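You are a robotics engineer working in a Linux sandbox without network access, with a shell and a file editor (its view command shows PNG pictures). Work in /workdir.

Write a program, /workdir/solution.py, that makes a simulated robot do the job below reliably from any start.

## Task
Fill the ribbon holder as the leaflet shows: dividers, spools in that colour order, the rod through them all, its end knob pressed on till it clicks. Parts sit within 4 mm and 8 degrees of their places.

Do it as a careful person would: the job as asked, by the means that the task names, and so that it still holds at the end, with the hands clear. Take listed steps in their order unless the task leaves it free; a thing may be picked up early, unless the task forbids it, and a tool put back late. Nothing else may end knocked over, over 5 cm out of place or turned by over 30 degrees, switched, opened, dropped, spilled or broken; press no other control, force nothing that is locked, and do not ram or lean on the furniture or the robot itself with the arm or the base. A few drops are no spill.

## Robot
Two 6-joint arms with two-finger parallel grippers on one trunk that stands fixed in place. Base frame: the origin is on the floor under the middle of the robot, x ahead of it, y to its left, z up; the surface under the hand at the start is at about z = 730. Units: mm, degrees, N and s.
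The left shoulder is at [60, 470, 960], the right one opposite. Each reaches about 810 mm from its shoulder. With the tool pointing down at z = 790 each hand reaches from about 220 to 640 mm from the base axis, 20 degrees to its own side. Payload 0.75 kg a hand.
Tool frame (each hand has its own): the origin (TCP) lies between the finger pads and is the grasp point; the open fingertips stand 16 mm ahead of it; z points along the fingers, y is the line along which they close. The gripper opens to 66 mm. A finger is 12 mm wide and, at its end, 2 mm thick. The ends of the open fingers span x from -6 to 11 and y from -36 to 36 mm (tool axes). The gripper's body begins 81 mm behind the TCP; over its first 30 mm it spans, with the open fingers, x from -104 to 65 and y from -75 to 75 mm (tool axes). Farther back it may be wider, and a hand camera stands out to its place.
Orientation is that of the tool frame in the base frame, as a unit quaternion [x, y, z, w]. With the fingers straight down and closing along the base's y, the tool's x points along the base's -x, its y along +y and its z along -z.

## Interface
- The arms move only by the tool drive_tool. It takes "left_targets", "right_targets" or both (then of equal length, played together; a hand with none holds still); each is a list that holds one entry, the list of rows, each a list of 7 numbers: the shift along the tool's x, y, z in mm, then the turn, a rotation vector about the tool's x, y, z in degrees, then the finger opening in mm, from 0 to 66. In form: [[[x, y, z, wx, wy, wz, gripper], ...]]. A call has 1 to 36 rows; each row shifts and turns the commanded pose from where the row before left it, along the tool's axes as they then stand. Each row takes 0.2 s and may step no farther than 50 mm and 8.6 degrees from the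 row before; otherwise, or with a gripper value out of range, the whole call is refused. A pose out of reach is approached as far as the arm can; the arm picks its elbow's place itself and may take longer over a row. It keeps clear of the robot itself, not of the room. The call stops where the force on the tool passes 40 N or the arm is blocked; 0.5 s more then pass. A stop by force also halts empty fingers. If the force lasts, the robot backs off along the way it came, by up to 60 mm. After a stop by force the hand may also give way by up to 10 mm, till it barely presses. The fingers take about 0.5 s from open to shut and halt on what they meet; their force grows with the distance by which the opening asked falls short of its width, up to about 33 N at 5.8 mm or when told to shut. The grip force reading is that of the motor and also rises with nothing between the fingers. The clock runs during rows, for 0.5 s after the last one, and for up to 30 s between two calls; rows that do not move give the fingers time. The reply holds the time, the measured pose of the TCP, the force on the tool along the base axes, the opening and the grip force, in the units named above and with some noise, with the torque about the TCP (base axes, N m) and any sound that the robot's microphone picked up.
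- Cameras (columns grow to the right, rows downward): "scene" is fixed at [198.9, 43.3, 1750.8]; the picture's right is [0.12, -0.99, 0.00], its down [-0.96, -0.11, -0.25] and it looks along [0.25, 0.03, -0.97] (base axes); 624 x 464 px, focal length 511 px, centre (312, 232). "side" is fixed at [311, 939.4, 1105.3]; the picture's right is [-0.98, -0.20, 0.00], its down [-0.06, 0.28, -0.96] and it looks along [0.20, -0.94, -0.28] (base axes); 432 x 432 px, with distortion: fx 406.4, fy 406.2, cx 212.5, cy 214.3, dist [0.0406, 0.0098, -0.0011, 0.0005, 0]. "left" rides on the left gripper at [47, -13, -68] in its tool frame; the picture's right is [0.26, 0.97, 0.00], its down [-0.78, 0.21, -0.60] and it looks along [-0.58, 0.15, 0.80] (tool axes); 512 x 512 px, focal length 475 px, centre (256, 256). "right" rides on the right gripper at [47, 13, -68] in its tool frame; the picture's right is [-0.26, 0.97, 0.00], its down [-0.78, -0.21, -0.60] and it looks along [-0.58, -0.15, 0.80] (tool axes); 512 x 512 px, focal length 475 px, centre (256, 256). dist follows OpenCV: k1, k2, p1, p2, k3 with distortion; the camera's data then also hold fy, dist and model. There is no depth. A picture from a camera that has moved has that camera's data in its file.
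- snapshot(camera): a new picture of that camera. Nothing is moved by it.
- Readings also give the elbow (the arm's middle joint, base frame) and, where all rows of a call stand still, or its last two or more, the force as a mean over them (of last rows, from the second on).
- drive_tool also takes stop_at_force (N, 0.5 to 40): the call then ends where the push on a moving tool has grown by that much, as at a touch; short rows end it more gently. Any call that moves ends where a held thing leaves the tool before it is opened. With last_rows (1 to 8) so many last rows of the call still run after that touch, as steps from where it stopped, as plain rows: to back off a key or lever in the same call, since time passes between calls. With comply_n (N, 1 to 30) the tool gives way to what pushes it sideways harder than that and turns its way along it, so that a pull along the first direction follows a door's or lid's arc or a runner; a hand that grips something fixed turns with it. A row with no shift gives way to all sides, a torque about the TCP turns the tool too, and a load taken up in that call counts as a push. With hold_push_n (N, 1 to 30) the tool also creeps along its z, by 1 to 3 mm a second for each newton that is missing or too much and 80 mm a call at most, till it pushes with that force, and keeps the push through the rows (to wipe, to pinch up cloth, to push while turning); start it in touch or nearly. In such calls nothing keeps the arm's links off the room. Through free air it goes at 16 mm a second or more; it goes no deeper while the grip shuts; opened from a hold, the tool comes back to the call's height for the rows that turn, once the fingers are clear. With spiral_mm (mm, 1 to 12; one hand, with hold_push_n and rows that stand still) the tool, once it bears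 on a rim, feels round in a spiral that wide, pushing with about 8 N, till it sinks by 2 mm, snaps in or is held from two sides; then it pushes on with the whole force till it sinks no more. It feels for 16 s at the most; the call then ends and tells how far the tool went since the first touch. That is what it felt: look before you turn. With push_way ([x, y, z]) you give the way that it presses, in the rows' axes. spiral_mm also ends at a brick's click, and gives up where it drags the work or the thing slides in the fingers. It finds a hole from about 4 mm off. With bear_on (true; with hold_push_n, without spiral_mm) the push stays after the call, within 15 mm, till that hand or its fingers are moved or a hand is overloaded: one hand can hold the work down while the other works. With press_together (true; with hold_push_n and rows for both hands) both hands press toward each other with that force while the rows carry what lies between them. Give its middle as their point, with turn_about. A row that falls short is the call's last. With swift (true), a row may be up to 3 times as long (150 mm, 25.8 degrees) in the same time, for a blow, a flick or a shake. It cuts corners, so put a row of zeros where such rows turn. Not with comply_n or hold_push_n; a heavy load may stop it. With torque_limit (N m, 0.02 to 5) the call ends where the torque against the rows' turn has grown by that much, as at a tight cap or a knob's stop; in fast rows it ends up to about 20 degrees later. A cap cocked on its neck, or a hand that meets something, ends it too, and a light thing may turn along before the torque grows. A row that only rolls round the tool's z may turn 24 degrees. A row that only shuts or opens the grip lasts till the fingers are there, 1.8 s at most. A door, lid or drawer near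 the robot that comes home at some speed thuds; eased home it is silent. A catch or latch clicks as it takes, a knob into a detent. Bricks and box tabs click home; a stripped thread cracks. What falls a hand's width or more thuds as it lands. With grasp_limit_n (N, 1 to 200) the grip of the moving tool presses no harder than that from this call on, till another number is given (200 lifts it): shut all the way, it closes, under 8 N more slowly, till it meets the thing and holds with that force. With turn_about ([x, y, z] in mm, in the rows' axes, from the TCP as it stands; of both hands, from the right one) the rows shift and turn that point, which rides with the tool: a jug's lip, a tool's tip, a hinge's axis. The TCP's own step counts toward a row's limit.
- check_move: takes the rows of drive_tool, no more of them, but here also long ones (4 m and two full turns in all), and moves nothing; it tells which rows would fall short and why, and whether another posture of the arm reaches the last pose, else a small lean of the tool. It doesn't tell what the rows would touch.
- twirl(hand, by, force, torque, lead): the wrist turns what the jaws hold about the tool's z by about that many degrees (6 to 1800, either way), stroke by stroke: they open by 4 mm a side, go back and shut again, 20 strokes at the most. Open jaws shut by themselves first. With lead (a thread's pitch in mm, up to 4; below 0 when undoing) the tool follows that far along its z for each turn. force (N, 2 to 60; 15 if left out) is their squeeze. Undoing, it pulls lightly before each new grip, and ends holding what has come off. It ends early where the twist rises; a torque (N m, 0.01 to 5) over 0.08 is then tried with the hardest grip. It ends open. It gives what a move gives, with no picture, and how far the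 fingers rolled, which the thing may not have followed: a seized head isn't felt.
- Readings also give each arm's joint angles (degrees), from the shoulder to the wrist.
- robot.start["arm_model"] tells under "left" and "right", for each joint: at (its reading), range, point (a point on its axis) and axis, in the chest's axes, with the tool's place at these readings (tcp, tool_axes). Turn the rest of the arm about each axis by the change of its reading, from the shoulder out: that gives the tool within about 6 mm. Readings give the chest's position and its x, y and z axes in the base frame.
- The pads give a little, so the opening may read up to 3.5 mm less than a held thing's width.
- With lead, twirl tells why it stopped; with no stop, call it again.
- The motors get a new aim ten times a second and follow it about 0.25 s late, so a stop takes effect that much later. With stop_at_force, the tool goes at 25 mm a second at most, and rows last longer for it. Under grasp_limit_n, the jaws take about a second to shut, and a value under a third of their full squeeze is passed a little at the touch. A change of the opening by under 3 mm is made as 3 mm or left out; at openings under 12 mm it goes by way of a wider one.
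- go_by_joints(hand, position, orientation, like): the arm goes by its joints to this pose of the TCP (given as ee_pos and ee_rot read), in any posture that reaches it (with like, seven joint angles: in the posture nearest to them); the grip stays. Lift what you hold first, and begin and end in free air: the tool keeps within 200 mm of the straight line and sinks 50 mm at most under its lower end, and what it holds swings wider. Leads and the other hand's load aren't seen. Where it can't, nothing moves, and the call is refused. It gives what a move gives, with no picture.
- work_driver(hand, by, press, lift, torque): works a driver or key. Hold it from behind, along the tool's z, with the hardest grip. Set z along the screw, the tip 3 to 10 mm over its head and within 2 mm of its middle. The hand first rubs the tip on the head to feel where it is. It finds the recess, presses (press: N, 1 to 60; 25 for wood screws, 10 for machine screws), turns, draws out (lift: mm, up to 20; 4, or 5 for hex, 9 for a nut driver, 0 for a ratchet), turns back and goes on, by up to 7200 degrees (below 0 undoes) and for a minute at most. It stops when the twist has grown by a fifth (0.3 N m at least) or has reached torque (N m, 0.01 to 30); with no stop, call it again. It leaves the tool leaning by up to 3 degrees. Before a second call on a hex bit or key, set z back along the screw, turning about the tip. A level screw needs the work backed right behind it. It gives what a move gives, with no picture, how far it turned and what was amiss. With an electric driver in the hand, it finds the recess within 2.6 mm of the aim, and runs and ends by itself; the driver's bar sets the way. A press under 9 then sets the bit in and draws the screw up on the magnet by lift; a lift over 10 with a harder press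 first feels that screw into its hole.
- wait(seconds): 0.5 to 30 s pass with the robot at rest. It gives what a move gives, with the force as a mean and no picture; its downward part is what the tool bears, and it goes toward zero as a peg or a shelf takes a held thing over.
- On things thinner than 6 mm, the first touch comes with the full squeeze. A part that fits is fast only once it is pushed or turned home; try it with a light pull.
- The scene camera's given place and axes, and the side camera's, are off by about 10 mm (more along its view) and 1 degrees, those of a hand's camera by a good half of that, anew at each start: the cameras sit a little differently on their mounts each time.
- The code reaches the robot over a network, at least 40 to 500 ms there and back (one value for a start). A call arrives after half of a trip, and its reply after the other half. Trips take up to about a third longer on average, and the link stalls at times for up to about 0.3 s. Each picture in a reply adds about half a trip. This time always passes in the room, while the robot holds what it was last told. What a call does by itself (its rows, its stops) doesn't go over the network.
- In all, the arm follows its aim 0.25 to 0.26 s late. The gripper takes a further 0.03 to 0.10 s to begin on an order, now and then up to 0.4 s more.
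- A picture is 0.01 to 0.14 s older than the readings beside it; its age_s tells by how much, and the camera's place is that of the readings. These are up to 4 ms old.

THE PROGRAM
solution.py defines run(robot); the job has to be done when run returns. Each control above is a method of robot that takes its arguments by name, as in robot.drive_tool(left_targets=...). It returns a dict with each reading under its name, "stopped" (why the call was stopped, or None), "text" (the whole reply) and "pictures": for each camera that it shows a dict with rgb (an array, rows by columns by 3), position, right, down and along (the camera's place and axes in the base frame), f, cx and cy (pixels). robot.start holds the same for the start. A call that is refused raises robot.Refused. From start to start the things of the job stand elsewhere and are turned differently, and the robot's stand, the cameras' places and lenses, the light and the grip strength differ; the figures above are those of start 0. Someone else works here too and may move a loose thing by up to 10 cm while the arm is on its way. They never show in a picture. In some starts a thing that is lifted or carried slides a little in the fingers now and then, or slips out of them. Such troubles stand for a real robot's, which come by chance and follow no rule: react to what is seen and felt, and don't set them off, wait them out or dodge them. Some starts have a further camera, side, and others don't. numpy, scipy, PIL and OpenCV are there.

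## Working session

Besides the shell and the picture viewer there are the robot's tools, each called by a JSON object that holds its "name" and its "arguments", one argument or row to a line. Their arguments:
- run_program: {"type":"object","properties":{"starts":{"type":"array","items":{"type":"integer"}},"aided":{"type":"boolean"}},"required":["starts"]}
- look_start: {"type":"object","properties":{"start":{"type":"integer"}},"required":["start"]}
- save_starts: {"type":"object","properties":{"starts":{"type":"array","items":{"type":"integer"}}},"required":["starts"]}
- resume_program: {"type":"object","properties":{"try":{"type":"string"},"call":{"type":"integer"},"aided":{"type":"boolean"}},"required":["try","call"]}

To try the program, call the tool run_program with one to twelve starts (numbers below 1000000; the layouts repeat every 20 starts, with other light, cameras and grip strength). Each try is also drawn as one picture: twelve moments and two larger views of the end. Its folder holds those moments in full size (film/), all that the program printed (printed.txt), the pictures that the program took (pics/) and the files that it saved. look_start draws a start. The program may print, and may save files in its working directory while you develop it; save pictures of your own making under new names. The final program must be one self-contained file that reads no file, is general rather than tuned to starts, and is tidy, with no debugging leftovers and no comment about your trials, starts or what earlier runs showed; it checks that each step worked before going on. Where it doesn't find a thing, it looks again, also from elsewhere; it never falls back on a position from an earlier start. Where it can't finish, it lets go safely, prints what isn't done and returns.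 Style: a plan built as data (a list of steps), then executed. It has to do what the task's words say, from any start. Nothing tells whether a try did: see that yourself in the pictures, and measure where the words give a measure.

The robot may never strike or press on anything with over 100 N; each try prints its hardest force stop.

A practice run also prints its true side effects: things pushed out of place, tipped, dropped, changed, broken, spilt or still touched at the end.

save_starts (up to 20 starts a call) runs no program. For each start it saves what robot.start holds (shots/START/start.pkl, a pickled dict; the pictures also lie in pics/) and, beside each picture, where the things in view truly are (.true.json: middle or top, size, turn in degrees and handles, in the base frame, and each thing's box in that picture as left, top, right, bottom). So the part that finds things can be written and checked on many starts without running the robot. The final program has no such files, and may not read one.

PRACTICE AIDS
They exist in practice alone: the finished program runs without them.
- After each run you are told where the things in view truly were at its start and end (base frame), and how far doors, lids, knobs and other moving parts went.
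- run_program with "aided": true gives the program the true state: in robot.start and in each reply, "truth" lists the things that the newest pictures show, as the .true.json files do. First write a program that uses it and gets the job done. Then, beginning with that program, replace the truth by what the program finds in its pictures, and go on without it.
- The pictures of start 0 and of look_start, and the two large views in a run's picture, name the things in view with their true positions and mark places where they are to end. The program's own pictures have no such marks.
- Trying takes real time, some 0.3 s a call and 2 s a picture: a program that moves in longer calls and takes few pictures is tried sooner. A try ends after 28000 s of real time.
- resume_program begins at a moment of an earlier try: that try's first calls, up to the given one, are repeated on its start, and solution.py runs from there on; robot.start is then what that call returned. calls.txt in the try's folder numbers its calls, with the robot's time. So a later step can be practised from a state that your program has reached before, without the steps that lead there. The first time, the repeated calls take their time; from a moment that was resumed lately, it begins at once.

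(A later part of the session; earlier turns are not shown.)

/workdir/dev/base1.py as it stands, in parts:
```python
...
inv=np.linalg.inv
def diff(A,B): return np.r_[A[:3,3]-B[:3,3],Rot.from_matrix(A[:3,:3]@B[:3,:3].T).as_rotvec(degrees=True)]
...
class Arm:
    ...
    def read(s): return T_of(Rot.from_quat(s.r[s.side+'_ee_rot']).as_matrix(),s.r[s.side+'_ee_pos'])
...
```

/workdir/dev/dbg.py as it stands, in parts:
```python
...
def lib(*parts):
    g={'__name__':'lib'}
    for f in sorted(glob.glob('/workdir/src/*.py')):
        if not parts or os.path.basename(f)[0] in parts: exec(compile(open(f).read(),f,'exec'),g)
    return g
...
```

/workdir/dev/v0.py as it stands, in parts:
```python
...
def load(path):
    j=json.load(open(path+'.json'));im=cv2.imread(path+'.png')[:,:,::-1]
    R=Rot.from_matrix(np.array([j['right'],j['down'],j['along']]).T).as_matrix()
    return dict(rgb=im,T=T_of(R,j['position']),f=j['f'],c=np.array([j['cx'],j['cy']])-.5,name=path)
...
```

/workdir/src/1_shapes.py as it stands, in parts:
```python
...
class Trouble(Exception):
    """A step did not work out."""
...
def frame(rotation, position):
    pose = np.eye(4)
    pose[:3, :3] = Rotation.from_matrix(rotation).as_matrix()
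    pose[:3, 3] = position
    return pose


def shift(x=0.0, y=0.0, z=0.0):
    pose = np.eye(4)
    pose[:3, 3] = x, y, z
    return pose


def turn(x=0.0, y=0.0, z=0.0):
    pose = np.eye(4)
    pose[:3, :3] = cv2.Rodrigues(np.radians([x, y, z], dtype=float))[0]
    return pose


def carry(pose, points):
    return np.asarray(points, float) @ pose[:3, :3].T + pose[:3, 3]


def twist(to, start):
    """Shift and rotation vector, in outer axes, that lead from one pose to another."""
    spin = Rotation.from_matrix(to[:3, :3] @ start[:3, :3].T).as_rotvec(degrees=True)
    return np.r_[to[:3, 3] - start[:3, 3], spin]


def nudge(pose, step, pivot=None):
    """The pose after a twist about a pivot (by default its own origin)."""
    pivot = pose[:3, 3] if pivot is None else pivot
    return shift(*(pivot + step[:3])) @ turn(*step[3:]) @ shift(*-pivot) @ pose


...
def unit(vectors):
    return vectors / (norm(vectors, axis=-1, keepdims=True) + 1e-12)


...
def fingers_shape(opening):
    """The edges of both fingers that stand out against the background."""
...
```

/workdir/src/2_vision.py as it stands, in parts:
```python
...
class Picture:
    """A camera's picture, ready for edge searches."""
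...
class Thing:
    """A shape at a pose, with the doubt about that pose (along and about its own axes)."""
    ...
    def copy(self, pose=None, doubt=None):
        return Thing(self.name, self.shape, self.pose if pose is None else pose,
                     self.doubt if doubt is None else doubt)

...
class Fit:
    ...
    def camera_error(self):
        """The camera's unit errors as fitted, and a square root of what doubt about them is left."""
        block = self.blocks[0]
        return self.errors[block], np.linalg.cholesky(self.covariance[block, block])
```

{"name": "run_program", "arguments": {
  "starts": [0,7],
  "aided": true
}}

```text
start 0: the program ran to its end; ended at 160 s after 86 calls; force stops 0; side effects: none; picture: runs/005_start0/film.png
truly, at the start (base frame, mm): ribbon spool middle [380.0, -25.0, 765.0], turned 0.0 degrees; ribbon spool middle [380.0, -181.0, 765.0], turned 0.0 degrees; ribbon spool middle [380.0, -129.0, 765.0], turned 0.0 degrees; ribbon spool middle [380.0, 27.0, 765.0], turned 0.0 degrees; ribbon spool middle [380.0, -77.0, 765.0], turned 0.0 degrees; divider middle [530.0, -68.0, 759.0], turned -90.0 degrees; divider middle [530.0, -108.0, 759.0], turned -90.0 degrees; divider middle [530.0, -148.0, 759.0], turned -90.0 degrees; divider middle [530.0, -188.0, 759.0], turned -90.0 degrees; spool rod middle [360.0, 324.0, 757.0], turned -179.0 degrees; end knob middle [346.0, 133.0, 748.0], turned 7.0 degrees; ribbon work board middle [450.0, 122.0, 744.0], turned -90.0 degrees; ribbon holder middle [490.0, 122.0, 767.0], turned -90.0 degrees
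truly, at the end (base frame, mm): ribbon spool middle [380.0, -25.0, 765.0], turned 0.0 degrees; ribbon spool middle [380.0, -181.0, 765.0], turned 0.0 degrees; ribbon spool middle [380.0, -129.0, 765.0], turned 0.0 degrees; ribbon spool middle [380.0, 27.0, 765.0], turned 0.0 degrees; ribbon spool middle [380.0, -77.0, 765.0], turned 0.0 degrees; divider middle [530.0, -68.0, 759.0], turned -90.0 degrees; divider middle [530.0, -108.0, 759.0], turned -90.0 degrees; divider middle [530.0, -148.0, 759.0], turned -90.0 degrees; divider middle [530.0, -188.0, 759.0], turned -90.0 degrees; spool rod middle [360.0, 324.0, 757.0], turned -179.0 degrees; end knob middle [346.0, 133.0, 748.0], turned 7.0 degrees; ribbon holder middle [490.0, 122.0, 767.0], turned -90.0 degrees; ribbon work board middle [450.0, 122.0, 744.0], turned -90.0 degrees; ribbon holder leaflet middle [784.0, 212.0, 863.0], turned -100.0 degrees
left t 2.2 cmd [470. 150. 860.] err [-2.7 -0.3  1.3 -0.4  0.2  0.4] F [-3.8, 2.5, 0.6] g 66.1 []
right t 4.6 cmd [ 400. -110.  860.] err [-3.  -1.5 -0.1 -0.2  0.7 -0.1] F [-4.9, -5.2, 0.5] g 66.1 []
[array([ 1.,  1.,  1., -1., -1.,  1.]), array([ 1.,  1.,  1., -1., -1.,  1.])] [array([ 6.10247454e-07,  7.75274642e-01,  6.87429704e-01, -1.08770355e-01,
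       -1.45041055e+00,  2.18234026e-01]), array([ 1.68423063e-05,  8.34841614e-01,  6.59789977e-01, -1.42053137e-01,
       -1.47662061e+00,  2.71369589e-01])]

start 7: the program ran to its end; ended at 167 s after 86 calls; force stops 0; side effects: none; picture: runs/005_start7/film.png
truly, at the start (base frame, mm): ribbon spool middle [380.0, -25.0, 765.0], turned 0.0 degrees; ribbon spool middle [380.0, -181.0, 765.0], turned 0.0 degrees; ribbon spool middle [380.0, -129.0, 765.0], turned 0.0 degrees; ribbon spool middle [380.0, 27.0, 765.0], turned 0.0 degrees; ribbon spool middle [380.0, -77.0, 765.0], turned 0.0 degrees; divider middle [530.0, -68.0, 759.0], turned -90.0 degrees; divider middle [530.0, -108.0, 759.0], turned -90.0 degrees; divider middle [530.0, -148.0, 759.0], turned -90.0 degrees; divider middle [530.0, -188.0, 759.0], turned -90.0 degrees; spool rod middle [360.0, 324.0, 757.0], turned -179.0 degrees; end knob middle [374.0, 146.0, 748.0], turned 86.0 degrees; ribbon holder middle [490.0, 122.0, 767.0], turned -90.0 degrees; ribbon work board middle [450.0, 122.0, 744.0], turned -90.0 degrees
truly, at the end (base frame, mm): ribbon spool middle [380.0, -25.0, 765.0], turned 0.0 degrees; ribbon spool middle [380.0, -181.0, 765.0], turned 0.0 degrees; ribbon spool middle [380.0, -129.0, 765.0], turned 0.0 degrees; ribbon spool middle [380.0, 27.0, 765.0], turned 0.0 degrees; ribbon spool middle [380.0, -77.0, 765.0], turned 0.0 degrees; divider middle [530.0, -68.0, 759.0], turned -90.0 degrees; divider middle [530.0, -108.0, 759.0], turned -90.0 degrees; divider middle [530.0, -148.0, 759.0], turned -90.0 degrees; divider middle [530.0, -188.0, 759.0], turned -90.0 degrees; spool rod middle [360.0, 324.0, 757.0], turned -179.0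 degrees; end knob middle [374.0, 146.0, 748.0], turned 86.0 degrees; ribbon holder middle [490.0, 122.0, 767.0], turned -90.0 degrees; ribbon work board middle [450.0, 122.0, 744.0], turned -90.0 degrees; ribbon holder leaflet middle [780.0, 143.0, 863.0], turned -93.0 degrees
left t 2.2 cmd [470. 150. 860.] err [-2.7  0.4  2.  -0.2  0.2  0.2] F [-4.0, 4.6, 0.7] g 66.0 []
right t 4.6 cmd [ 400. -110.  860.] err [-3.7 -0.3  1.2 -0.4  0.5  0.1] F [-5.1, -6.3, 0.6] g 66.0 []
[array([ 1.,  1.,  1., -1., -1.,  1.]), array([-1.,  1.,  1., -1., -1.,  1.])] [array([ 1.41037599e-05,  7.75547462e-01,  6.87098314e-01, -1.08643144e-01,
       -1.45036484e+00,  2.18177857e-01]), array([-1.58728626e-06,  8.35039941e-01,  6.59495182e-01, -1.42134450e-01,
       -1.47654018e+00,  2.71450702e-01])]
```

```bash
ls /workdir/runs
```

```text
002_start4
003_start0
004_start7
005_start0
005_start7
```

```bash
cd /workdir && cat > tmp/t.py <<'E'
import pickle,numpy as np
exec(open('dev/base1.py').read())
np.set_printoptions(suppress=True,linewidth=200,precision=2)
for run in ('005_start0','005_start7'):
  O=pickle.load(open(f'runs/{run}/out.pkl','rb'))
  for side in('left','right'):
    print(run,side)
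    for tag in dict.fromkeys(o['tag'] for o in O):
        S=[o for o in O if o['tag']==tag and o['side']==side]
        e=np.array([diff(o['T'],o['cmd'])[:3] for o in S]);dq=np.array([o['q']-o['qc'] for o in S])
        print('%-16s'%tag,e.mean(0),e.std(0),dq.mean(0),dq.std(0))
E
python3 tmp/t.py; stat -c '%y %n' runs/005*/printed.txt
```

```text
005_start0 left
app1             [ 1.1  -0.9   6.41] [1.58 1.08 1.1 ] [-0.14 -0.51 -0.44  0.48  0.45 -0.08] [0.13 0.35 0.63 0.18 0.38 0.14]
creep1           [ 1.63 -0.62  4.3 ] [1.33 0.06 0.51] [-0.25 -0.22 -0.48  0.58  0.3  -0.17] [0.05 0.25 0.29 0.02 0.15 0.  ]
app3             [ 1.57 -1.03  6.23] [1.33 1.08 0.86] [-0.18 -0.42 -0.54  0.49  0.43 -0.27] [0.15 0.26 0.38 0.13 0.24 0.18]
creep3           [ 2.23 -2.16  5.73] [1.39 0.45 0.13] [-0.14 -0.21 -0.79  0.46  0.35 -0.22] [0.22 0.22 0.46 0.21 0.29 0.3 ]
app7             [ 2.19 -1.83  4.9 ] [0.3  0.77 0.46] [-0.09 -0.14 -0.77  0.35  0.45 -0.03] [0.09 0.15 0.22 0.08 0.13 0.12]
creep7           [ 1.8  -1.67  4.04] [0.22 0.75 0.75] [-0.08 -0.08 -0.74  0.34  0.35  0.01] [0.17 0.18 0.16 0.15 0.12 0.12]
dither2_8_1      [-0.96 -1.83 -3.91] [1.   1.01 1.38] [ 0.17  0.71 -0.53  0.21  0.35  0.08] [0.11 0.19 0.34 0.1  0.28 0.13]
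dither1.6_14_1   [-1.44 -1.56 -3.99] [0.54 0.73 1.54] [ 0.19  0.64 -0.34  0.13  0.28  0.27] [0.1  0.17 0.23 0.1  0.19 0.18]
dither1.6_14_2   [-3.08 -1.57 -4.2 ] [0.54 1.22 1.56] [0.35 0.42 0.03 0.08 0.09 0.38] [0.07 0.1  0.31 0.1  0.21 0.19]
down15           [ -1.9   -0.28 -11.25] [1.41 0.62 0.81] [ 0.19  1.24  0.01 -0.07 -0.2   0.41] [0.1  0.15 0.3  0.07 0.24 0.17]
down10           [-1.26 -0.9  -6.1 ] [1.1  0.55 0.68] [ 0.19  0.86 -0.32 -0.02  0.27  0.31] [0.1  0.15 0.23 0.08 0.07 0.16]
down5            [-0.3  -2.13 -1.7 ] [1.03 0.17 0.94] [ 0.19  0.46 -0.49  0.02  0.28  0.3 ] [0.1  0.15 0.19 0.06 0.06 0.09]
down0            [ 0.42 -2.83  2.18] [0.67 0.33 0.96] [ 0.19  0.08 -0.59  0.04  0.27  0.3 ] [0.1  0.14 0.11 0.04 0.1  0.05]
down-5           [ 0.89 -3.45  4.28] [0.66 0.48 0.5 ] [ 0.21 -0.09 -0.66  0.08  0.3   0.26] [0.08 0.13 0.24 0.03 0.16 0.07]
005_start0 right
app1             [3.19 0.2  5.49] [1.53 0.88 1.89] [-0.33 -0.35 -0.53  0.28  0.39 -0.36] [0.15 0.24 0.52 0.12 0.48 0.16]
creep1           [4.93 0.73 4.95] [0.13 0.61 2.04] [-0.46  0.03 -1.07  0.18  0.68 -0.46] [0.03 0.02 0.44 0.09 0.54 0.08]
app3             [2.61 1.53 5.24] [1.03 0.64 0.65] [-0.21 -0.12 -0.84  0.33  0.59 -0.44] [0.09 0.17 0.29 0.05 0.19 0.18]
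creep3           [1.58 1.09 5.08] [0.06 0.3  0.62] [-0.14 -0.35 -0.46  0.2   0.43 -0.33] [0.02 0.06 0.02 0.03 0.1  0.16]
app7             [2.19 2.3  4.4 ] [0.35 0.84 0.98] [-0.11 -0.02 -0.9   0.27  0.55 -0.12] [0.1  0.14 0.25 0.09 0.22 0.05]
creep7           [2.3  2.53 3.99] [0.32 1.55 1.2 ] [-0.14  0.09 -1.03  0.38  0.59 -0.1 ] [0.16 0.05 0.38 0.   0.3  0.01]
dither2_8_1      [-0.79 -0.12 -4.13] [1.12 0.86 1.51] [ 0.02  0.62 -0.3   0.12  0.32 -0.09] [0.09 0.19 0.31 0.07 0.19 0.12]
dither1.6_14_1   [-0.13  0.19 -4.02] [1.32 1.09 1.27] [ 0.02  0.74 -0.48  0.11  0.41 -0.17] [0.13 0.07 0.26 0.04 0.21 0.11]
dither1.6_14_2   [-1.03 -0.16 -3.57] [0.46 0.82 1.16] [ 0.11  0.53 -0.23 -0.02  0.36  0.03] [0.08 0.11 0.17 0.1  0.2  0.11]
down15           [ -2.01  -2.2  -12.65] [1.69 0.73 0.95] [ 0.06  1.44  0.04 -0.1   0.17 -0.08] [0.2  0.23 0.27 0.06 0.12 0.17]
down10           [-0.95 -1.16 -7.28] [1.44 0.74 1.  ] [ 0.03  1.04 -0.36 -0.05  0.53 -0.19] [0.16 0.23 0.27 0.04 0.11 0.16]
down5            [ 0.4   0.39 -2.4 ] [1.07 0.57 1.26] [-0.01  0.62 -0.62  0.    0.57 -0.31] [0.13 0.23 0.17 0.04 0.1  0.15]
down0            [1.2  1.69 1.82] [0.85 0.73 1.89] [ 0.01  0.2  -0.76  0.06  0.54 -0.35] [0.12 0.23 0.12 0.05 0.1  0.13]
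down-5           [1.82 2.09 3.58] [0.96 0.49 0.45] [-0.01  0.03 -0.78  0.12  0.51 -0.39] [0.11 0.13 0.18 0.03 0.13 0.11]
005_start7 left
app1             [ 1.26 -1.18  6.31] [0.48 0.85 0.66] [-0.21 -0.59 -0.26  0.65  0.12 -0.38] [0.09 0.14 0.19 0.06 0.23 0.25]
creep1           [ 0.58 -1.57  5.2 ] [0.08 0.21 0.99] [-0.1  -0.52 -0.18  0.58  0.   -0.23] [0.   0.15 0.11 0.02 0.05 0.15]
app3             [ 1.41 -1.53  5.28] [0.45 0.39 0.48] [-0.19 -0.34 -0.46  0.67  0.23 -0.43] [0.07 0.07 0.17 0.1  0.18 0.12]
creep3           [ 1.28 -1.26  4.03] [0.46 0.35 0.77] [-0.19 -0.26 -0.3   0.71  0.11 -0.37] [0.03 0.03 0.14 0.04 0.06 0.15]
app7             [ 1.71 -2.34  5.57] [0.24 0.33 0.54] [-0.1  -0.28 -0.65  0.52  0.29 -0.18] [0.07 0.07 0.19 0.16 0.16 0.14]
creep7           [ 1.65 -2.47  5.44] [0.27 0.15 0.25] [-0.08 -0.17 -0.8   0.59  0.46 -0.29] [0.07 0.02 0.01 0.1  0.02 0.08]
dither2_8_1      [-1.29 -1.98 -5.2 ] [0.63 0.55 1.04] [ 0.16  0.82 -0.48  0.29  0.26  0.07] [0.05 0.16 0.14 0.09 0.2  0.15]
dither1.6_14_1   [-1.45 -2.39 -4.46] [0.69 0.26 1.65] [ 0.23  0.73 -0.44  0.21  0.22  0.23] [0.05 0.17 0.26 0.06 0.28 0.14]
dither1.6_14_2   [-2.27 -1.79 -3.96] [0.28 0.33 0.86] [ 0.31  0.49 -0.09 -0.    0.1   0.45] [0.04 0.05 0.12 0.04 0.16 0.05]
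down15           [ -2.41  -0.96 -11.8 ] [1.36 0.85 0.87] [ 0.24  1.41 -0.17  0.01 -0.01  0.49] [0.1  0.2  0.33 0.05 0.07 0.15]
down10           [-1.43 -2.01 -6.47] [1.08 0.58 0.91] [ 0.26  0.98 -0.54  0.06  0.31  0.4 ] [0.07 0.18 0.23 0.05 0.03 0.13]
down5            [-0.26 -3.26 -1.75] [0.57 0.71 1.54] [ 0.26  0.59 -0.75  0.11  0.35  0.33] [0.07 0.18 0.12 0.05 0.07 0.08]
down0            [ 0.19 -3.88  1.77] [0.48 0.61 1.5 ] [ 0.26  0.2  -0.76  0.17  0.34  0.23] [0.07 0.18 0.12 0.05 0.08 0.08]
down-5           [ 0.7  -4.5   4.02] [0.32 0.51 0.6 ] [ 0.26 -0.   -0.76  0.21  0.27  0.19] [0.07 0.12 0.14 0.04 0.08 0.05]
005_start7 right
app1             [-0.28  3.08  5.78] [0.79 0.48 0.55] [ 0.22 -0.45 -0.4   0.17  0.29 -0.  ] [0.08 0.17 0.23 0.17 0.19 0.2 ]
creep1           [-0.02  2.73  4.5 ] [0.72 0.61 0.49] [ 0.14 -0.31 -0.44  0.18  0.25 -0.06] [0.03 0.03 0.01 0.09 0.01 0.12]
app3             [0.07 3.27 5.69] [0.47 0.34 0.24] [ 0.17 -0.3  -0.64  0.28  0.49 -0.3 ] [0.06 0.09 0.12 0.08 0.04 0.14]
creep3           [0.23 3.19 5.18] [0.41 0.1  0.28] [ 0.16 -0.24 -0.68  0.3   0.5  -0.33] [0.02 0.04 0.02 0.07 0.05 0.04]
app7             [0.09 3.9  5.69] [0.22 0.41 0.59] [ 0.19 -0.26 -0.72  0.29  0.47 -0.23] [0.07 0.07 0.13 0.09 0.15 0.16]
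creep7           [0.05 3.68 4.94] [0.17 0.3  1.35] [ 0.21 -0.2  -0.7   0.23  0.47 -0.3 ] [0.01 0.15 0.03 0.05 0.05 0.01]
dither2_8_1      [-0.76  0.57 -3.15] [0.39 0.52 0.65] [ 0.09  0.53 -0.29  0.06  0.26  0.05] [0.04 0.07 0.1  0.08 0.16 0.07]
dither1.6_14_1   [-0.71  0.55 -3.75] [0.27 0.48 0.79] [ 0.07  0.64 -0.41  0.15  0.36  0.01] [0.06 0.09 0.13 0.05 0.15 0.11]
dither1.6_14_2   [-0.3  -0.36 -3.5 ] [0.65 0.6  0.88] [-0.03  0.58 -0.3   0.1   0.34 -0.04] [0.06 0.1  0.11 0.08 0.13 0.13]
down15           [ -0.68  -1.36 -11.38] [1.48 0.84 1.01] [-0.09  1.45 -0.25  0.15  0.17 -0.12] [0.19 0.13 0.13 0.05 0.08 0.17]
down10           [ 0.22 -0.26 -6.08] [1.27 0.81 0.98] [-0.09  1.05 -0.64  0.22  0.54 -0.24] [0.19 0.13 0.11 0.05 0.05 0.15]
down5            [ 1.32  1.44 -1.12] [1.07 0.85 0.69] [-0.09  0.64 -0.91  0.29  0.56 -0.34] [0.19 0.13 0.08 0.05 0.09 0.11]
down0            [2.2  2.45 2.92] [1.07 0.69 0.79] [-0.12  0.21 -0.98  0.36  0.53 -0.43] [0.16 0.13 0.08 0.05 0.06 0.08]
down-5           [2.45 2.8  5.12] [1.1  0.76 0.38] [-0.12 -0.04 -1.02  0.4   0.58 -0.43] [0.16 0.14 0.11 0.01 0.05 0.08]
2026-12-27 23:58:42.338662792 +0000 runs/005_start0/printed.txt
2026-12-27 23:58:42.486662798 +0000 runs/005_start7/printed.txt
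```

```bash
cd /workdir && python3 - <<'E'
import pickle,numpy as np
s=pickle.load(open('shots/3/start.pkl','rb'))
print({k:(v if k not in('pictures','text','arm_model','truth') else '...') for k,v in s.items()})
print(s['text'][:1500])
print({k:v for k,v in s['pictures']['left'].items() if k!='rgb'})
print(s['arm_model'].keys(), s['arm_model']['right'])
for i in range(20):
    s=pickle.load(open(f'shots/{i}/start.pkl','rb'));print(i,s['left_ee_pos'],s['right_ee_pos'],s['left_ee_rot'],s['right_ee_rot'],s['pictures']['scene']['position'],list(s['pictures']),s['pictures']['left']['f'])
E
```

```text
{'stopped': None, 'text': '...', 'clock': 0.0, 'left_ee_pos': [350.9, 25.8, 957.2], 'left_ee_rot': [0.003, 1.0, 0.007, -0.005], 'left_ft_force': [0.3, -0.1, 0.1], 'left_torque': [0.02, -0.01, 0.01], 'left_opening': 66.0, 'left_grip_force': 0.2, 'left_joint angles': [56.8, 38.8, 0.0, 51.1, 0.0, 91.2, 56.5], 'left_elbow': [188.0, 274.1, 1156.2], 'right_ee_pos': [397.8, -412.4, 1047.6], 'right_ee_rot': [-0.001, 1.0, -0.001, -0.006], 'right_ft_force': [0.2, -0.4, 0.5], 'right_torque': [0.01, 0.0, -0.01], 'right_opening': 66.0, 'right_grip_force': 0.1, 'right_joint angles': [9.6, -2.6, 0.0, 95.5, 0.0, 87.9, 9.5], 'right_elbow': [105.1, -462.0, 1262.0], 'chest position': [-0.1, 0.1, 960.1], 'chest axes': [[1.0, 0.0, 0.0], [0.0, 1.0, 0.0], [0.0, 0.0, 1.0]], 'pictures': '...', 'arm_model': '...'}
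clock: 0.0
left_ee_pos: [350.9, 25.8, 957.2]
left_ee_rot: [0.003, 1.0, 0.007, -0.005]
left_ft_force: [0.3, -0.1, 0.1]
left_torque: [0.02, -0.01, 0.01]
left_opening: 66.0
left_grip_force: 0.2
left_joint angles: [56.8, 38.8, 0.0, 51.1, 0.0, 91.2, 56.5]
left_elbow: [188.0, 274.1, 1156.2]
right_ee_pos: [397.8, -412.4, 1047.6]
right_ee_rot: [-0.001, 1.0, -0.001, -0.006]
right_ft_force: [0.2, -0.4, 0.5]
right_torque: [0.01, 0.0, -0.01]
right_opening: 66.0
right_grip_force: 0.1
right_joint angles: [9.6, -2.6, 0.0, 95.5, 0.0, 87.9, 9.5]
right_elbow: [105.1, -462.0, 1262.0]
chest position: [-0.1, 0.1, 960.1]
chest axes: [[1.0, 0.0, 0.0], [0.0, 1.0, 0.0], [0.0, 0.0, 1.0]]
{'position': array([ 304.3,   13. , 1025.7]), 'right': array([-0.2517,  0.9677,  0.0162]), 'down': array([0.7825, 0.1937, 0.5918]), 'along': array([ 0.5695,  0.1617, -0.8059]), 'f': 474.7, 'cx': 256.0, 'cy': 256.0, 'age_s': 0.104}
dict_keys(['left', 'right']) {'at': [9.64, -2.63, 0.0, 95.52, 0.04, 87.86, 9.45], 'range': [[-175.0, 175.0], [-104.0, 70.0], [0.0, 0.0], [2.0, 178.0], [-175.0, 175.0], [-105.0, 126.0], [-175.0, 175.0]], 'point': [[60.0, -470.0, -48.0], [60.0, -470.0, 0.0], [60.0, -470.0, 0.0], [105.1, -462.3, 302.4], [302.0, -428.9, 292.4], [400.5, -412.2, 287.3], [399.1, -412.3, 182.6]], 'axis': [[0.0, 0.0, 1.0], [-0.1675, 0.9859, 0.0], [0.0, 0.0, 0.0], [-0.1675, 0.9859, 0.0], [0.9846, 0.1673, -0.0503], [-0.1675, 0.9859, 0.0007], [-0.013, -0.0015, -0.9999]], 'slides': [False, False, False, False, False, False, False], 'tcp': [397.9, -412.5, 87.6], 'tool_axes': [[-0.9999, -0.0025, 0.0122], [-0.0025, 1.0, -0.0015], [-0.0122, -0.0015, -0.9999]]}
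0 [332.7, 117.5, 1022.5] [298.0, -190.0, 1085.7] [0.002, 1.0, 0.006, -0.005] [-0.002, 1.0, -0.006, -0.004] [ 198.9   43.3 1750.8] ['scene', 'right', 'left', 'side'] 474.7
1 [326.9, 134.6, 1014.9] [268.4, -105.6, 1067.2] [0.002, 1.0, 0.006, -0.004] [-0.003, 1.0, -0.006, -0.004] [ -75.6  189.6 2010.4] ['scene', 'right', 'left', 'side'] 474.7
2 [340.7, 91.1, 999.9] [321.0, -147.9, 1064.3] [0.002, 1.0, 0.007, -0.005] [-0.002, 1.0, -0.006, -0.004] [  38.9   88.5 2017.9] ['scene', 'right', 'left', 'side'] 474.7
3 [350.9, 25.8, 957.2] [397.8, -412.4, 1047.6] [0.003, 1.0, 0.007, -0.005] [-0.001, 1.0, -0.001, -0.006] [ -47.6   76.2 2030. ] ['scene', 'right', 'left', 'side'] 474.7
4 [276.0, 86.1, 1068.2] [360.3, -210.5, 1049.2] [0.002, 1.0, 0.007, -0.003] [-0.002, 1.0, -0.005, -0.006] [ 166.    50.5 1692. ] ['scene', 'right', 'left', 'side'] 474.7
5 [346.7, 62.6, 1021.5] [414.9, -260.6, 1029.4] [0.002, 1.0, 0.006, -0.005] [-0.002, 1.0, -0.004, -0.007] [ 115.5  -70.7 1689.2] ['scene', 'right', 'left', 'side'] 474.7
6 [349.7, 35.6, 957.3] [344.9, -297.4, 1068.4] [0.004, 1.0, 0.008, -0.005] [-0.001, 1.0, -0.003, -0.006] [ 156.9 -178.2 1664. ] ['scene', 'right', 'left', 'side'] 474.7
7 [330.9, 123.9, 1042.4] [313.1, -163.7, 1050.4] [0.002, 1.0, 0.007, -0.004] [-0.003, 1.0, -0.005, -0.004] [  55.1   58.1 2023.4] ['scene', 'right', 'left', 'side'] 474.7
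8 [323.1, 142.1, 1051.7] [309.8, -170.2, 1085.7] [0.002, 1.0, 0.006, -0.004] [-0.002, 1.0, -0.005, -0.004] [ 501.5  223.4 1708.2] ['scene', 'right', 'left', 'side'] 474.7
9 [315.0, 160.5, 1047.6] [326.0, -134.0, 1026.6] [0.001, 1.0, 0.006, -0.004] [-0.003, 1.0, -0.006, -0.005] [  40.3  223.7 1688.8] ['scene', 'right', 'left', 'side'] 474.7
10 [351.4, -8.4, 956.6] [303.1, -410.5, 990.4] [0.003, 1.0, 0.008, -0.004] [0.0, 1.0, -0.002, -0.005] [ 213.4 -187.2 1717.1] ['scene', 'right', 'left', 'side'] 474.7
11 [341.7, 84.7, 997.2] [391.0, -298.8, 1018.2] [0.002, 1.0, 0.007, -0.006] [-0.002, 1.0, -0.004, -0.007] [ 393.3  -32.6 1743.7] ['scene', 'right', 'left', 'side'] 474.7
12 [268.5, 108.3, 1063.7] [326.5, -133.4, 1022.3] [0.001, 1.0, 0.007, -0.004] [-0.002, 1.0, -0.006, -0.004] [ 255.9   72.9 1708.4] ['scene', 'right', 'left', 'side'] 474.7
13 [313.5, 163.4, 1056.7] [274.8, -88.2, 1063.6] [0.001, 1.0, 0.007, -0.004] [-0.002, 1.0, -0.007, -0.004] [  74.5  307.3 2055.3] ['scene', 'right', 'left', 'side'] 474.7
14 [351.6, -10.6, 956.2] [320.8, -328.9, 1081.4] [0.003, 1.0, 0.009, -0.005] [-0.001, 1.0, -0.004, -0.005] [ 197.    -7.  1730.9] ['scene', 'right', 'left', 'side'] 474.7
15 [308.9, 172.3, 1086.5] [374.9, -181.6, 981.2] [0.002, 1.0, 0.006, -0.004] [-0.002, 1.0, -0.005, -0.006] [ 100.4  -16.2 1666.7] ['scene', 'right', 'left', 'side'] 474.7
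16 [277.3, 80.2, 1065.3] [314.8, -158.7, 1037.3] [0.001, 1.0, 0.007, -0.004] [-0.003, 1.0, -0.004, -0.005] [ 337.1   -5.3 1720. ] ['scene', 'right', 'left', 'side'] 474.7
17 [339.3, 96.7, 994.2] [307.1, -174.7, 1057.8] [0.001, 1.0, 0.007, -0.003] [-0.002, 1.0, -0.005, -0.003] [ 611.8  165.4 1718.1] ['scene', 'right', 'left', 'side'] 474.7
18 [305.0, 179.4, 1081.6] [335.2, -109.9, 1020.2] [0.001, 1.0, 0.006, -0.005] [-0.002, 1.0, -0.007, -0.005] [ 199.6  220.8 1730.8] ['scene', 'right', 'left', 'side'] 474.7
19 [332.4, 118.0, 1024.7] [259.5, -127.0, 1075.8] [0.002, 1.0, 0.007, -0.005] [-0.002, 1.0, -0.006, -0.003] [ 189.3  227.4 1719.4] ['scene', 'right', 'left', 'side'] 474.7
```

```bash
cd /workdir && cat > src/3_arm.py <<'E'

# ------------------------------------------------------------------ arms

DOWN = turn(y=180)
TRAVEL_HEIGHT = 145
FAST, SLOW = 36, 3


def solve(forward, pose, joints):
    """Joint angles near the given ones at which forward() gives the pose, and the miss that is left."""
    for _ in range(40):
        reached, slopes = forward(joints)[:2]
        miss = twist(pose, reached)
        if abs(miss).max() < 0.002:
            break
        step = np.linalg.solve(slopes.T @ slopes + 1e-4 * np.eye(6), slopes.T @ miss)
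        joints = joints + step * min(1, 20 / abs(step).max())
    return joints, abs(miss).max()


def lever(offset):
    """Takes a twist about a point to the same twist about a point at this offset from it."""
    matrix = np.eye(6)
    matrix[:3, 3:] = np.radians(np.cross(np.eye(3), offset)).T
    return matrix


class Chain:
    """An arm's kinematics as the robot reads them, in the base frame."""

    REAL = [0, 1, 3, 4, 5, 6]

    def __init__(self, start, side):
        model = start["arm_model"][side]
        chest = frame(np.array(start["chest axes"]).T, start["chest position"])
        self.home, self.limits, points, axes = (np.array(model[key])[self.REAL]
                                                for key in ("at", "range", "point", "axis"))
        self.points, self.axes = carry(chest, points), unit(axes @ chest[:3, :3].T)
        self.tool = chest @ frame(np.array(model["tool_axes"]).T, model["tcp"])

    def forward(self, joints):
        """The tool's pose, and its twist for a degree of each joint."""
        pose, axes, points = np.eye(4), [], []
        for axis, point, angle in zip(self.axes, self.points, joints - self.home):
            axes.append(pose[:3, :3] @ axis)
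            points.append(carry(pose, point))
            pose = pose @ shift(*point) @ turn(*axis * angle) @ shift(*-point)
        pose = pose @ self.tool
        return pose, np.c_[np.radians(np.cross(axes, pose[:3, 3] - points)), axes].T


class Arm:
    """Moves one hand in the bench frame.

    Two things are learnt on the way: how far the tool truly lies from its readings (a Kalman
    filter fed by the hand camera), and how far each soft joint trails its command.
    """

    # Errors of the readings: joint zeros, joint sag, the bench's place, and a rest that is local.
    DOUBT = np.r_[1.0, 1.0, 1.2, 1.5, 1.8, 1.5, 0.01, 0.08, 0.12, 0.3, 0.5, 0.01,
                  8, 8, 6, 0.4, 0.4, 1.0, 1.2, 1.2, 1.2, 0.4, 0.4, 0.4]
    LOCAL = slice(18, 24)
    JITTER = np.r_[0.3, 0.3, 0.3, 0.15, 0.15, 0.15]
    STRAIGHT_ELBOW = 30

    def __init__(self, robot, side):
        self.robot, self.side = robot, side
        self.chain = Chain(robot.start, side)
        self.joints = self.chain.home
        self.aim = self.take(robot.start)
        self.opening = 66.0
        self.lag = {1: np.r_[-0.18, -0.3, -0.7, 0.08, -0.22, -0.25], -1: np.r_[0.18, 1.45, 0.3, 0.45, 0.4, 0.25]}
        self.ways = np.ones(6)
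        self.command = self.joints
        self.read_mount = self.mount = inv(self.aim) @ Picture(robot.start["pictures"][side]).given
        self.mount_spread = np.kron(np.eye(2), self.mount[:3, :3]) * [4, 4, 8, 0.55, 0.55, 0.55]
        self.base = np.eye(4)
        self.errors, self.covariance = np.zeros(len(self.DOUBT)), np.diag(self.DOUBT ** 2)
        self.looked_from = self.aim
        self.held = None

    # What the arm knows about itself.

    def take(self, reply):
        """Take in a reply's readings."""
        self.reply = reply
        self.gap = reply[self.side + "_opening"]
        self.force = np.array(reply[self.side + "_ft_force"])
        pose = frame(Rotation.from_quat(reply[self.side + "_ee_rot"]).as_matrix(), reply[self.side + "_ee_pos"])
        self.joints = solve(self.chain.forward, pose, np.array(reply[self.side + "_joint angles"])[Chain.REAL])[0]
        return pose

    def forward(self, joints):
        """The tool's true pose at these readings, and its twists for the joints and for the errors."""
        load = self.chain.forward(joints)[1][2]
        pose, slopes = self.chain.forward(joints + self.errors[:6] + self.errors[6:12] * load)
        base = nudge(self.base, self.errors[12:18], np.zeros(3))
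        pose, slopes = base @ pose, np.kron(np.eye(2), base[:3, :3]) @ slopes
        return (nudge(pose, self.errors[self.LOCAL]), slopes,
                np.c_[slopes, slopes * load, lever(pose[:3, 3]), np.eye(6)])

    @property
    def tool(self):
        return self.forward(self.joints)[0]

    def joints_for(self, pose, seed=None):
        """Joint angles that reach a pose, or None."""
        joints, miss = solve(self.forward, pose, self.chain.home if seed is None else seed)
        within = (joints > self.chain.limits[:, 0] + 3).all() and (joints < self.chain.limits[:, 1] - 3).all()
        return joints if miss < 0.01 and within and joints[2] > self.STRAIGHT_ELBOW else None

    def picture(self):
        """A new picture from the hand camera; the doubt about the tool grows with the way since the last."""
        picture = Picture(self.robot.snapshot(camera=self.side)["pictures"][self.side])
        read = picture.given @ inv(self.read_mount)
        self.joints = solve(self.chain.forward, read, self.joints)[0]
        keep = np.ones(len(self.errors))
        keep[self.LOCAL] = np.exp(-norm(twist(read, self.looked_from) * [1, 1, 1, 4, 4, 4]) / 200)
        self.errors = self.errors * keep
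        self.covariance = self.covariance * np.outer(keep, keep) + np.diag((1 - keep ** 2) * self.DOUBT ** 2)
        self.covariance[self.LOCAL, self.LOCAL] += np.diag(self.JITTER ** 2)
        self.looked_from = read
        return picture

    def calibrate(self, picture):
        """Find how the camera sits on the hand, from the fingers in its picture."""
        fingers = Thing("fingers", fingers_shape(self.gap), np.eye(4), (0, 0.1, 0, 0, 0, 0))
        fit = Fit(picture, self.mount, [fingers], self.mount_spread)
        if fit.support > 0.6:
            self.mount, self.mount_spread = fit.camera, self.mount_spread @ fit.camera_error()[1]
        return fit.support > 0.6

    def fit(self, picture, things, widen=1.0):
        pose, _, slopes = self.forward(self.joints)
        spread = widen * np.linalg.cholesky(slopes @ self.covariance @ slopes.T)
        return Fit(picture, pose @ self.mount, things, spread, pose[:3, 3])

    def learn(self, fit):
        """Correct the model of the readings by a fit of the hand camera's picture."""
        slopes = self.forward(self.joints)[2]
        before = slopes @ self.covariance @ slopes.T
        gain = self.covariance @ slopes.T @ inv(before)
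        left = fit.spreads[0] @ fit.camera_error()[1]
        self.covariance = self.covariance - gain @ (before - left @ left.T) @ gain.T
        for _ in range(3):
            self.errors = self.errors + gain @ twist(fit.camera @ inv(self.mount), self.tool)

    # Moves.

    def drive(self, commands, **options):
        """Send joint commands as rows; returns why the robot stopped, if it did."""
        rows = []
        for joints in commands:
            pose = self.chain.forward(joints)[0]
            start, way = self.aim, twist(pose, self.aim)
            count = int(max(norm(way[:3]) / 49, norm(way[3:]) / 8.4)) + 1
            for k in range(1, count + 1):
                pose = nudge(start, way * k / count)
                rows.append([*twist(inv(self.aim) @ pose, np.eye(4)).tolist(), float(self.opening)])
                self.aim = pose
        self.command = commands[-1]
        for first in range(0, len(rows), 36):
            reply = self.robot.drive_tool(**{self.side + "_targets": [rows[first:first + 36]]}, **options)
            pose = self.take(reply)
            if reply["stopped"]:
                self.aim, self.command = pose, self.joints
                return reply["stopped"]
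        return None

    def path(self, legs):
        """Joint angles, row by row, along straight legs given as (pose, mm a row)."""
        pose, path = self.tool, [self.joints]
        for end, pace in legs:
            way = twist(end, pose)
            count = max(1, int(np.ceil(max(norm(way[:3]), 5 * norm(way[3:])) / pace - 0.1)))
            for k in range(1, count + 1):
                path.append(self.joints_for(nudge(pose, way * k / count), path[-1]))
                if path[-1] is None:
                    raise Trouble(f"the {self.side} hand does not reach that far")
            pose = end
        return np.array(path)

    def follow(self, path, free=True, **options):
        """Drive along a joint path, leading each joint by as much as it will trail."""
        lead, turned_at, commands = self.command - path[0], path[0].copy(), []
        for joints in path[1:]:
            moved = abs(joints - turned_at) > 0.04
            self.ways = np.where(moved, np.sign(joints - turned_at), self.ways)
            earlier, lead = lead, np.where(moved, -np.where(self.ways > 0, self.lag[1], self.lag[-1]), lead)
            if not commands and abs(lead - earlier).max() > 0.6:
                commands.append(path[0] + 0.2 * earlier + 0.8 * lead)
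            turned_at = np.where(moved, joints, turned_at)
            commands.append(joints + lead)
        stopped = self.drive(commands, **options)
        if free and stopped:
            raise Trouble(f"the {self.side} arm was stopped: {stopped}")
        if free:
            sliding = ((path[-1] - path[-8:]) * self.ways).max(0) > 0.35
            miss = np.clip(self.joints - path[-1], -1, 1) * sliding
            for way in (1, -1):
                self.lag[way] = self.lag[way] + np.where(self.ways == way, 0.45, 0.15) * miss
        return stopped

    def move(self, *legs, **options):
        return self.follow(self.path(legs), **options)

    def approach(self, pose, *legs, way=(0, 0, -1), run=9):
        """Come to a pose along a short slow run, with every joint sliding so that it stops truly."""
        path = self.path([*legs, (shift(*-run * np.array(way)) @ pose, FAST)])
        end = self.joints_for(pose, path[-1])
        if end is None:
            raise Trouble(f"the {self.side} hand does not reach that far")
        last = end - path[-1]
        ways = np.where(abs(last) > 0.15, np.sign(last), np.where(end >= path[max(-3, -len(path))], 1, -1))
        last = ways * np.maximum(abs(last), [0.5, 0.6, 0.7, 0.7, 0.7, 0.7])
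        self.follow(np.vstack([path[:-1], end - np.outer([1, 1, 0.7, 0.42, 0.18, 0], last)]))

    def travel(self, pose, **options):
        """Go to a pose over the top of everything on the bench."""
        here = self.tool
        height = max(TRAVEL_HEIGHT, min(here[2, 3], pose[2, 3]))
        stations = [shift(z=max(height - end[2, 3], 0)) @ end for end in (here, pose)]
        legs = [(station, FAST) for station, end in zip(stations, (here, pose)) if end[2, 3] < height - 12]
        self.approach(pose, *legs, **options)

    def grip(self, opening):
        self.opening = opening
        self.drive([self.command])
E
cat > tmp/t.py <<'E'
import sys;sys.path.insert(0,'dev')
from dbg import *
g=lib('1','2','3');globals().update(g)
L,st=pickle.load(open('runs/004_start7/log.pkl','rb'))
s0=pickle.load(open('shots/7/start.pkl','rb'))
def shot(f):
    j=json.load(open(f+'.json'));return j
print(shot('runs/004_start7/pics/000_left'))
E
python3 tmp/t.py
```

```text
{'position': [283.4, 110.8, 1110.8], 'right': [-0.252, 0.9676, 0.0142], 'down': [0.7811, 0.1947, 0.5933], 'along': [0.5712, 0.1607, -0.8048], 'f': 474.7, 'cx': 256.0, 'cy': 256.0, 'age_s': 0.091}
```

```bash
cd /workdir && cat > dev/e4.py <<'E'

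import pickle
class Rec:
    """dev proxy that records every reply"""
    def __init__(s,robot): s.r=robot;s.start=robot.start;s.Refused=robot.Refused;s.log=[]
    def __getattr__(s,name):
        f=getattr(s.r,name)
        def call(**kw):
            r=f(**kw);s.log.append((name,kw,r));return r
        return call
def run(robot):
    robot=Rec(robot)
    try:
        arms=[Arm(robot,s) for s in('left','right')]
        for a,s in zip(arms,(1,-1)):
            a.calibrate(Picture(robot.start['pictures'][a.side]))
            a.opening=22.
            a.move((shift(270,500*s,980)@DOWN,FAST))
            a.calibrate(a.picture())
        robot.snapshot(camera='scene')
        tr={t['name']:t for t in robot.start['truth']} if isinstance(robot.start['truth'],list) else None
        hx,hy,_=tr['ribbon work board']['centre'];hx+=40
        L,R=arms
        for a,ps in((L,[(hx-110,hy+60,890),(hx-185,0,800)]),(R,[(hx-100,hy-220,890),(hx-185,0,800)])):
            a.opening=66.
            for p in ps:
                a.approach(shift(*p)@turn(y=-10)@DOWN);a.picture()
                print(a.side,np.round(twist(a.tool,shift(*p)@turn(y=-10)@DOWN),1))
            a.move((shift(z=100)@a.tool,FAST),(shift(270,500*(1 if a is L else -1),980)@DOWN,FAST))
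    finally: pickle.dump((robot.start,robot.log),open('log.pkl','wb'))
E
cat src/[123]_*.py dev/e4.py > solution.py
```

```text
(no output)
```

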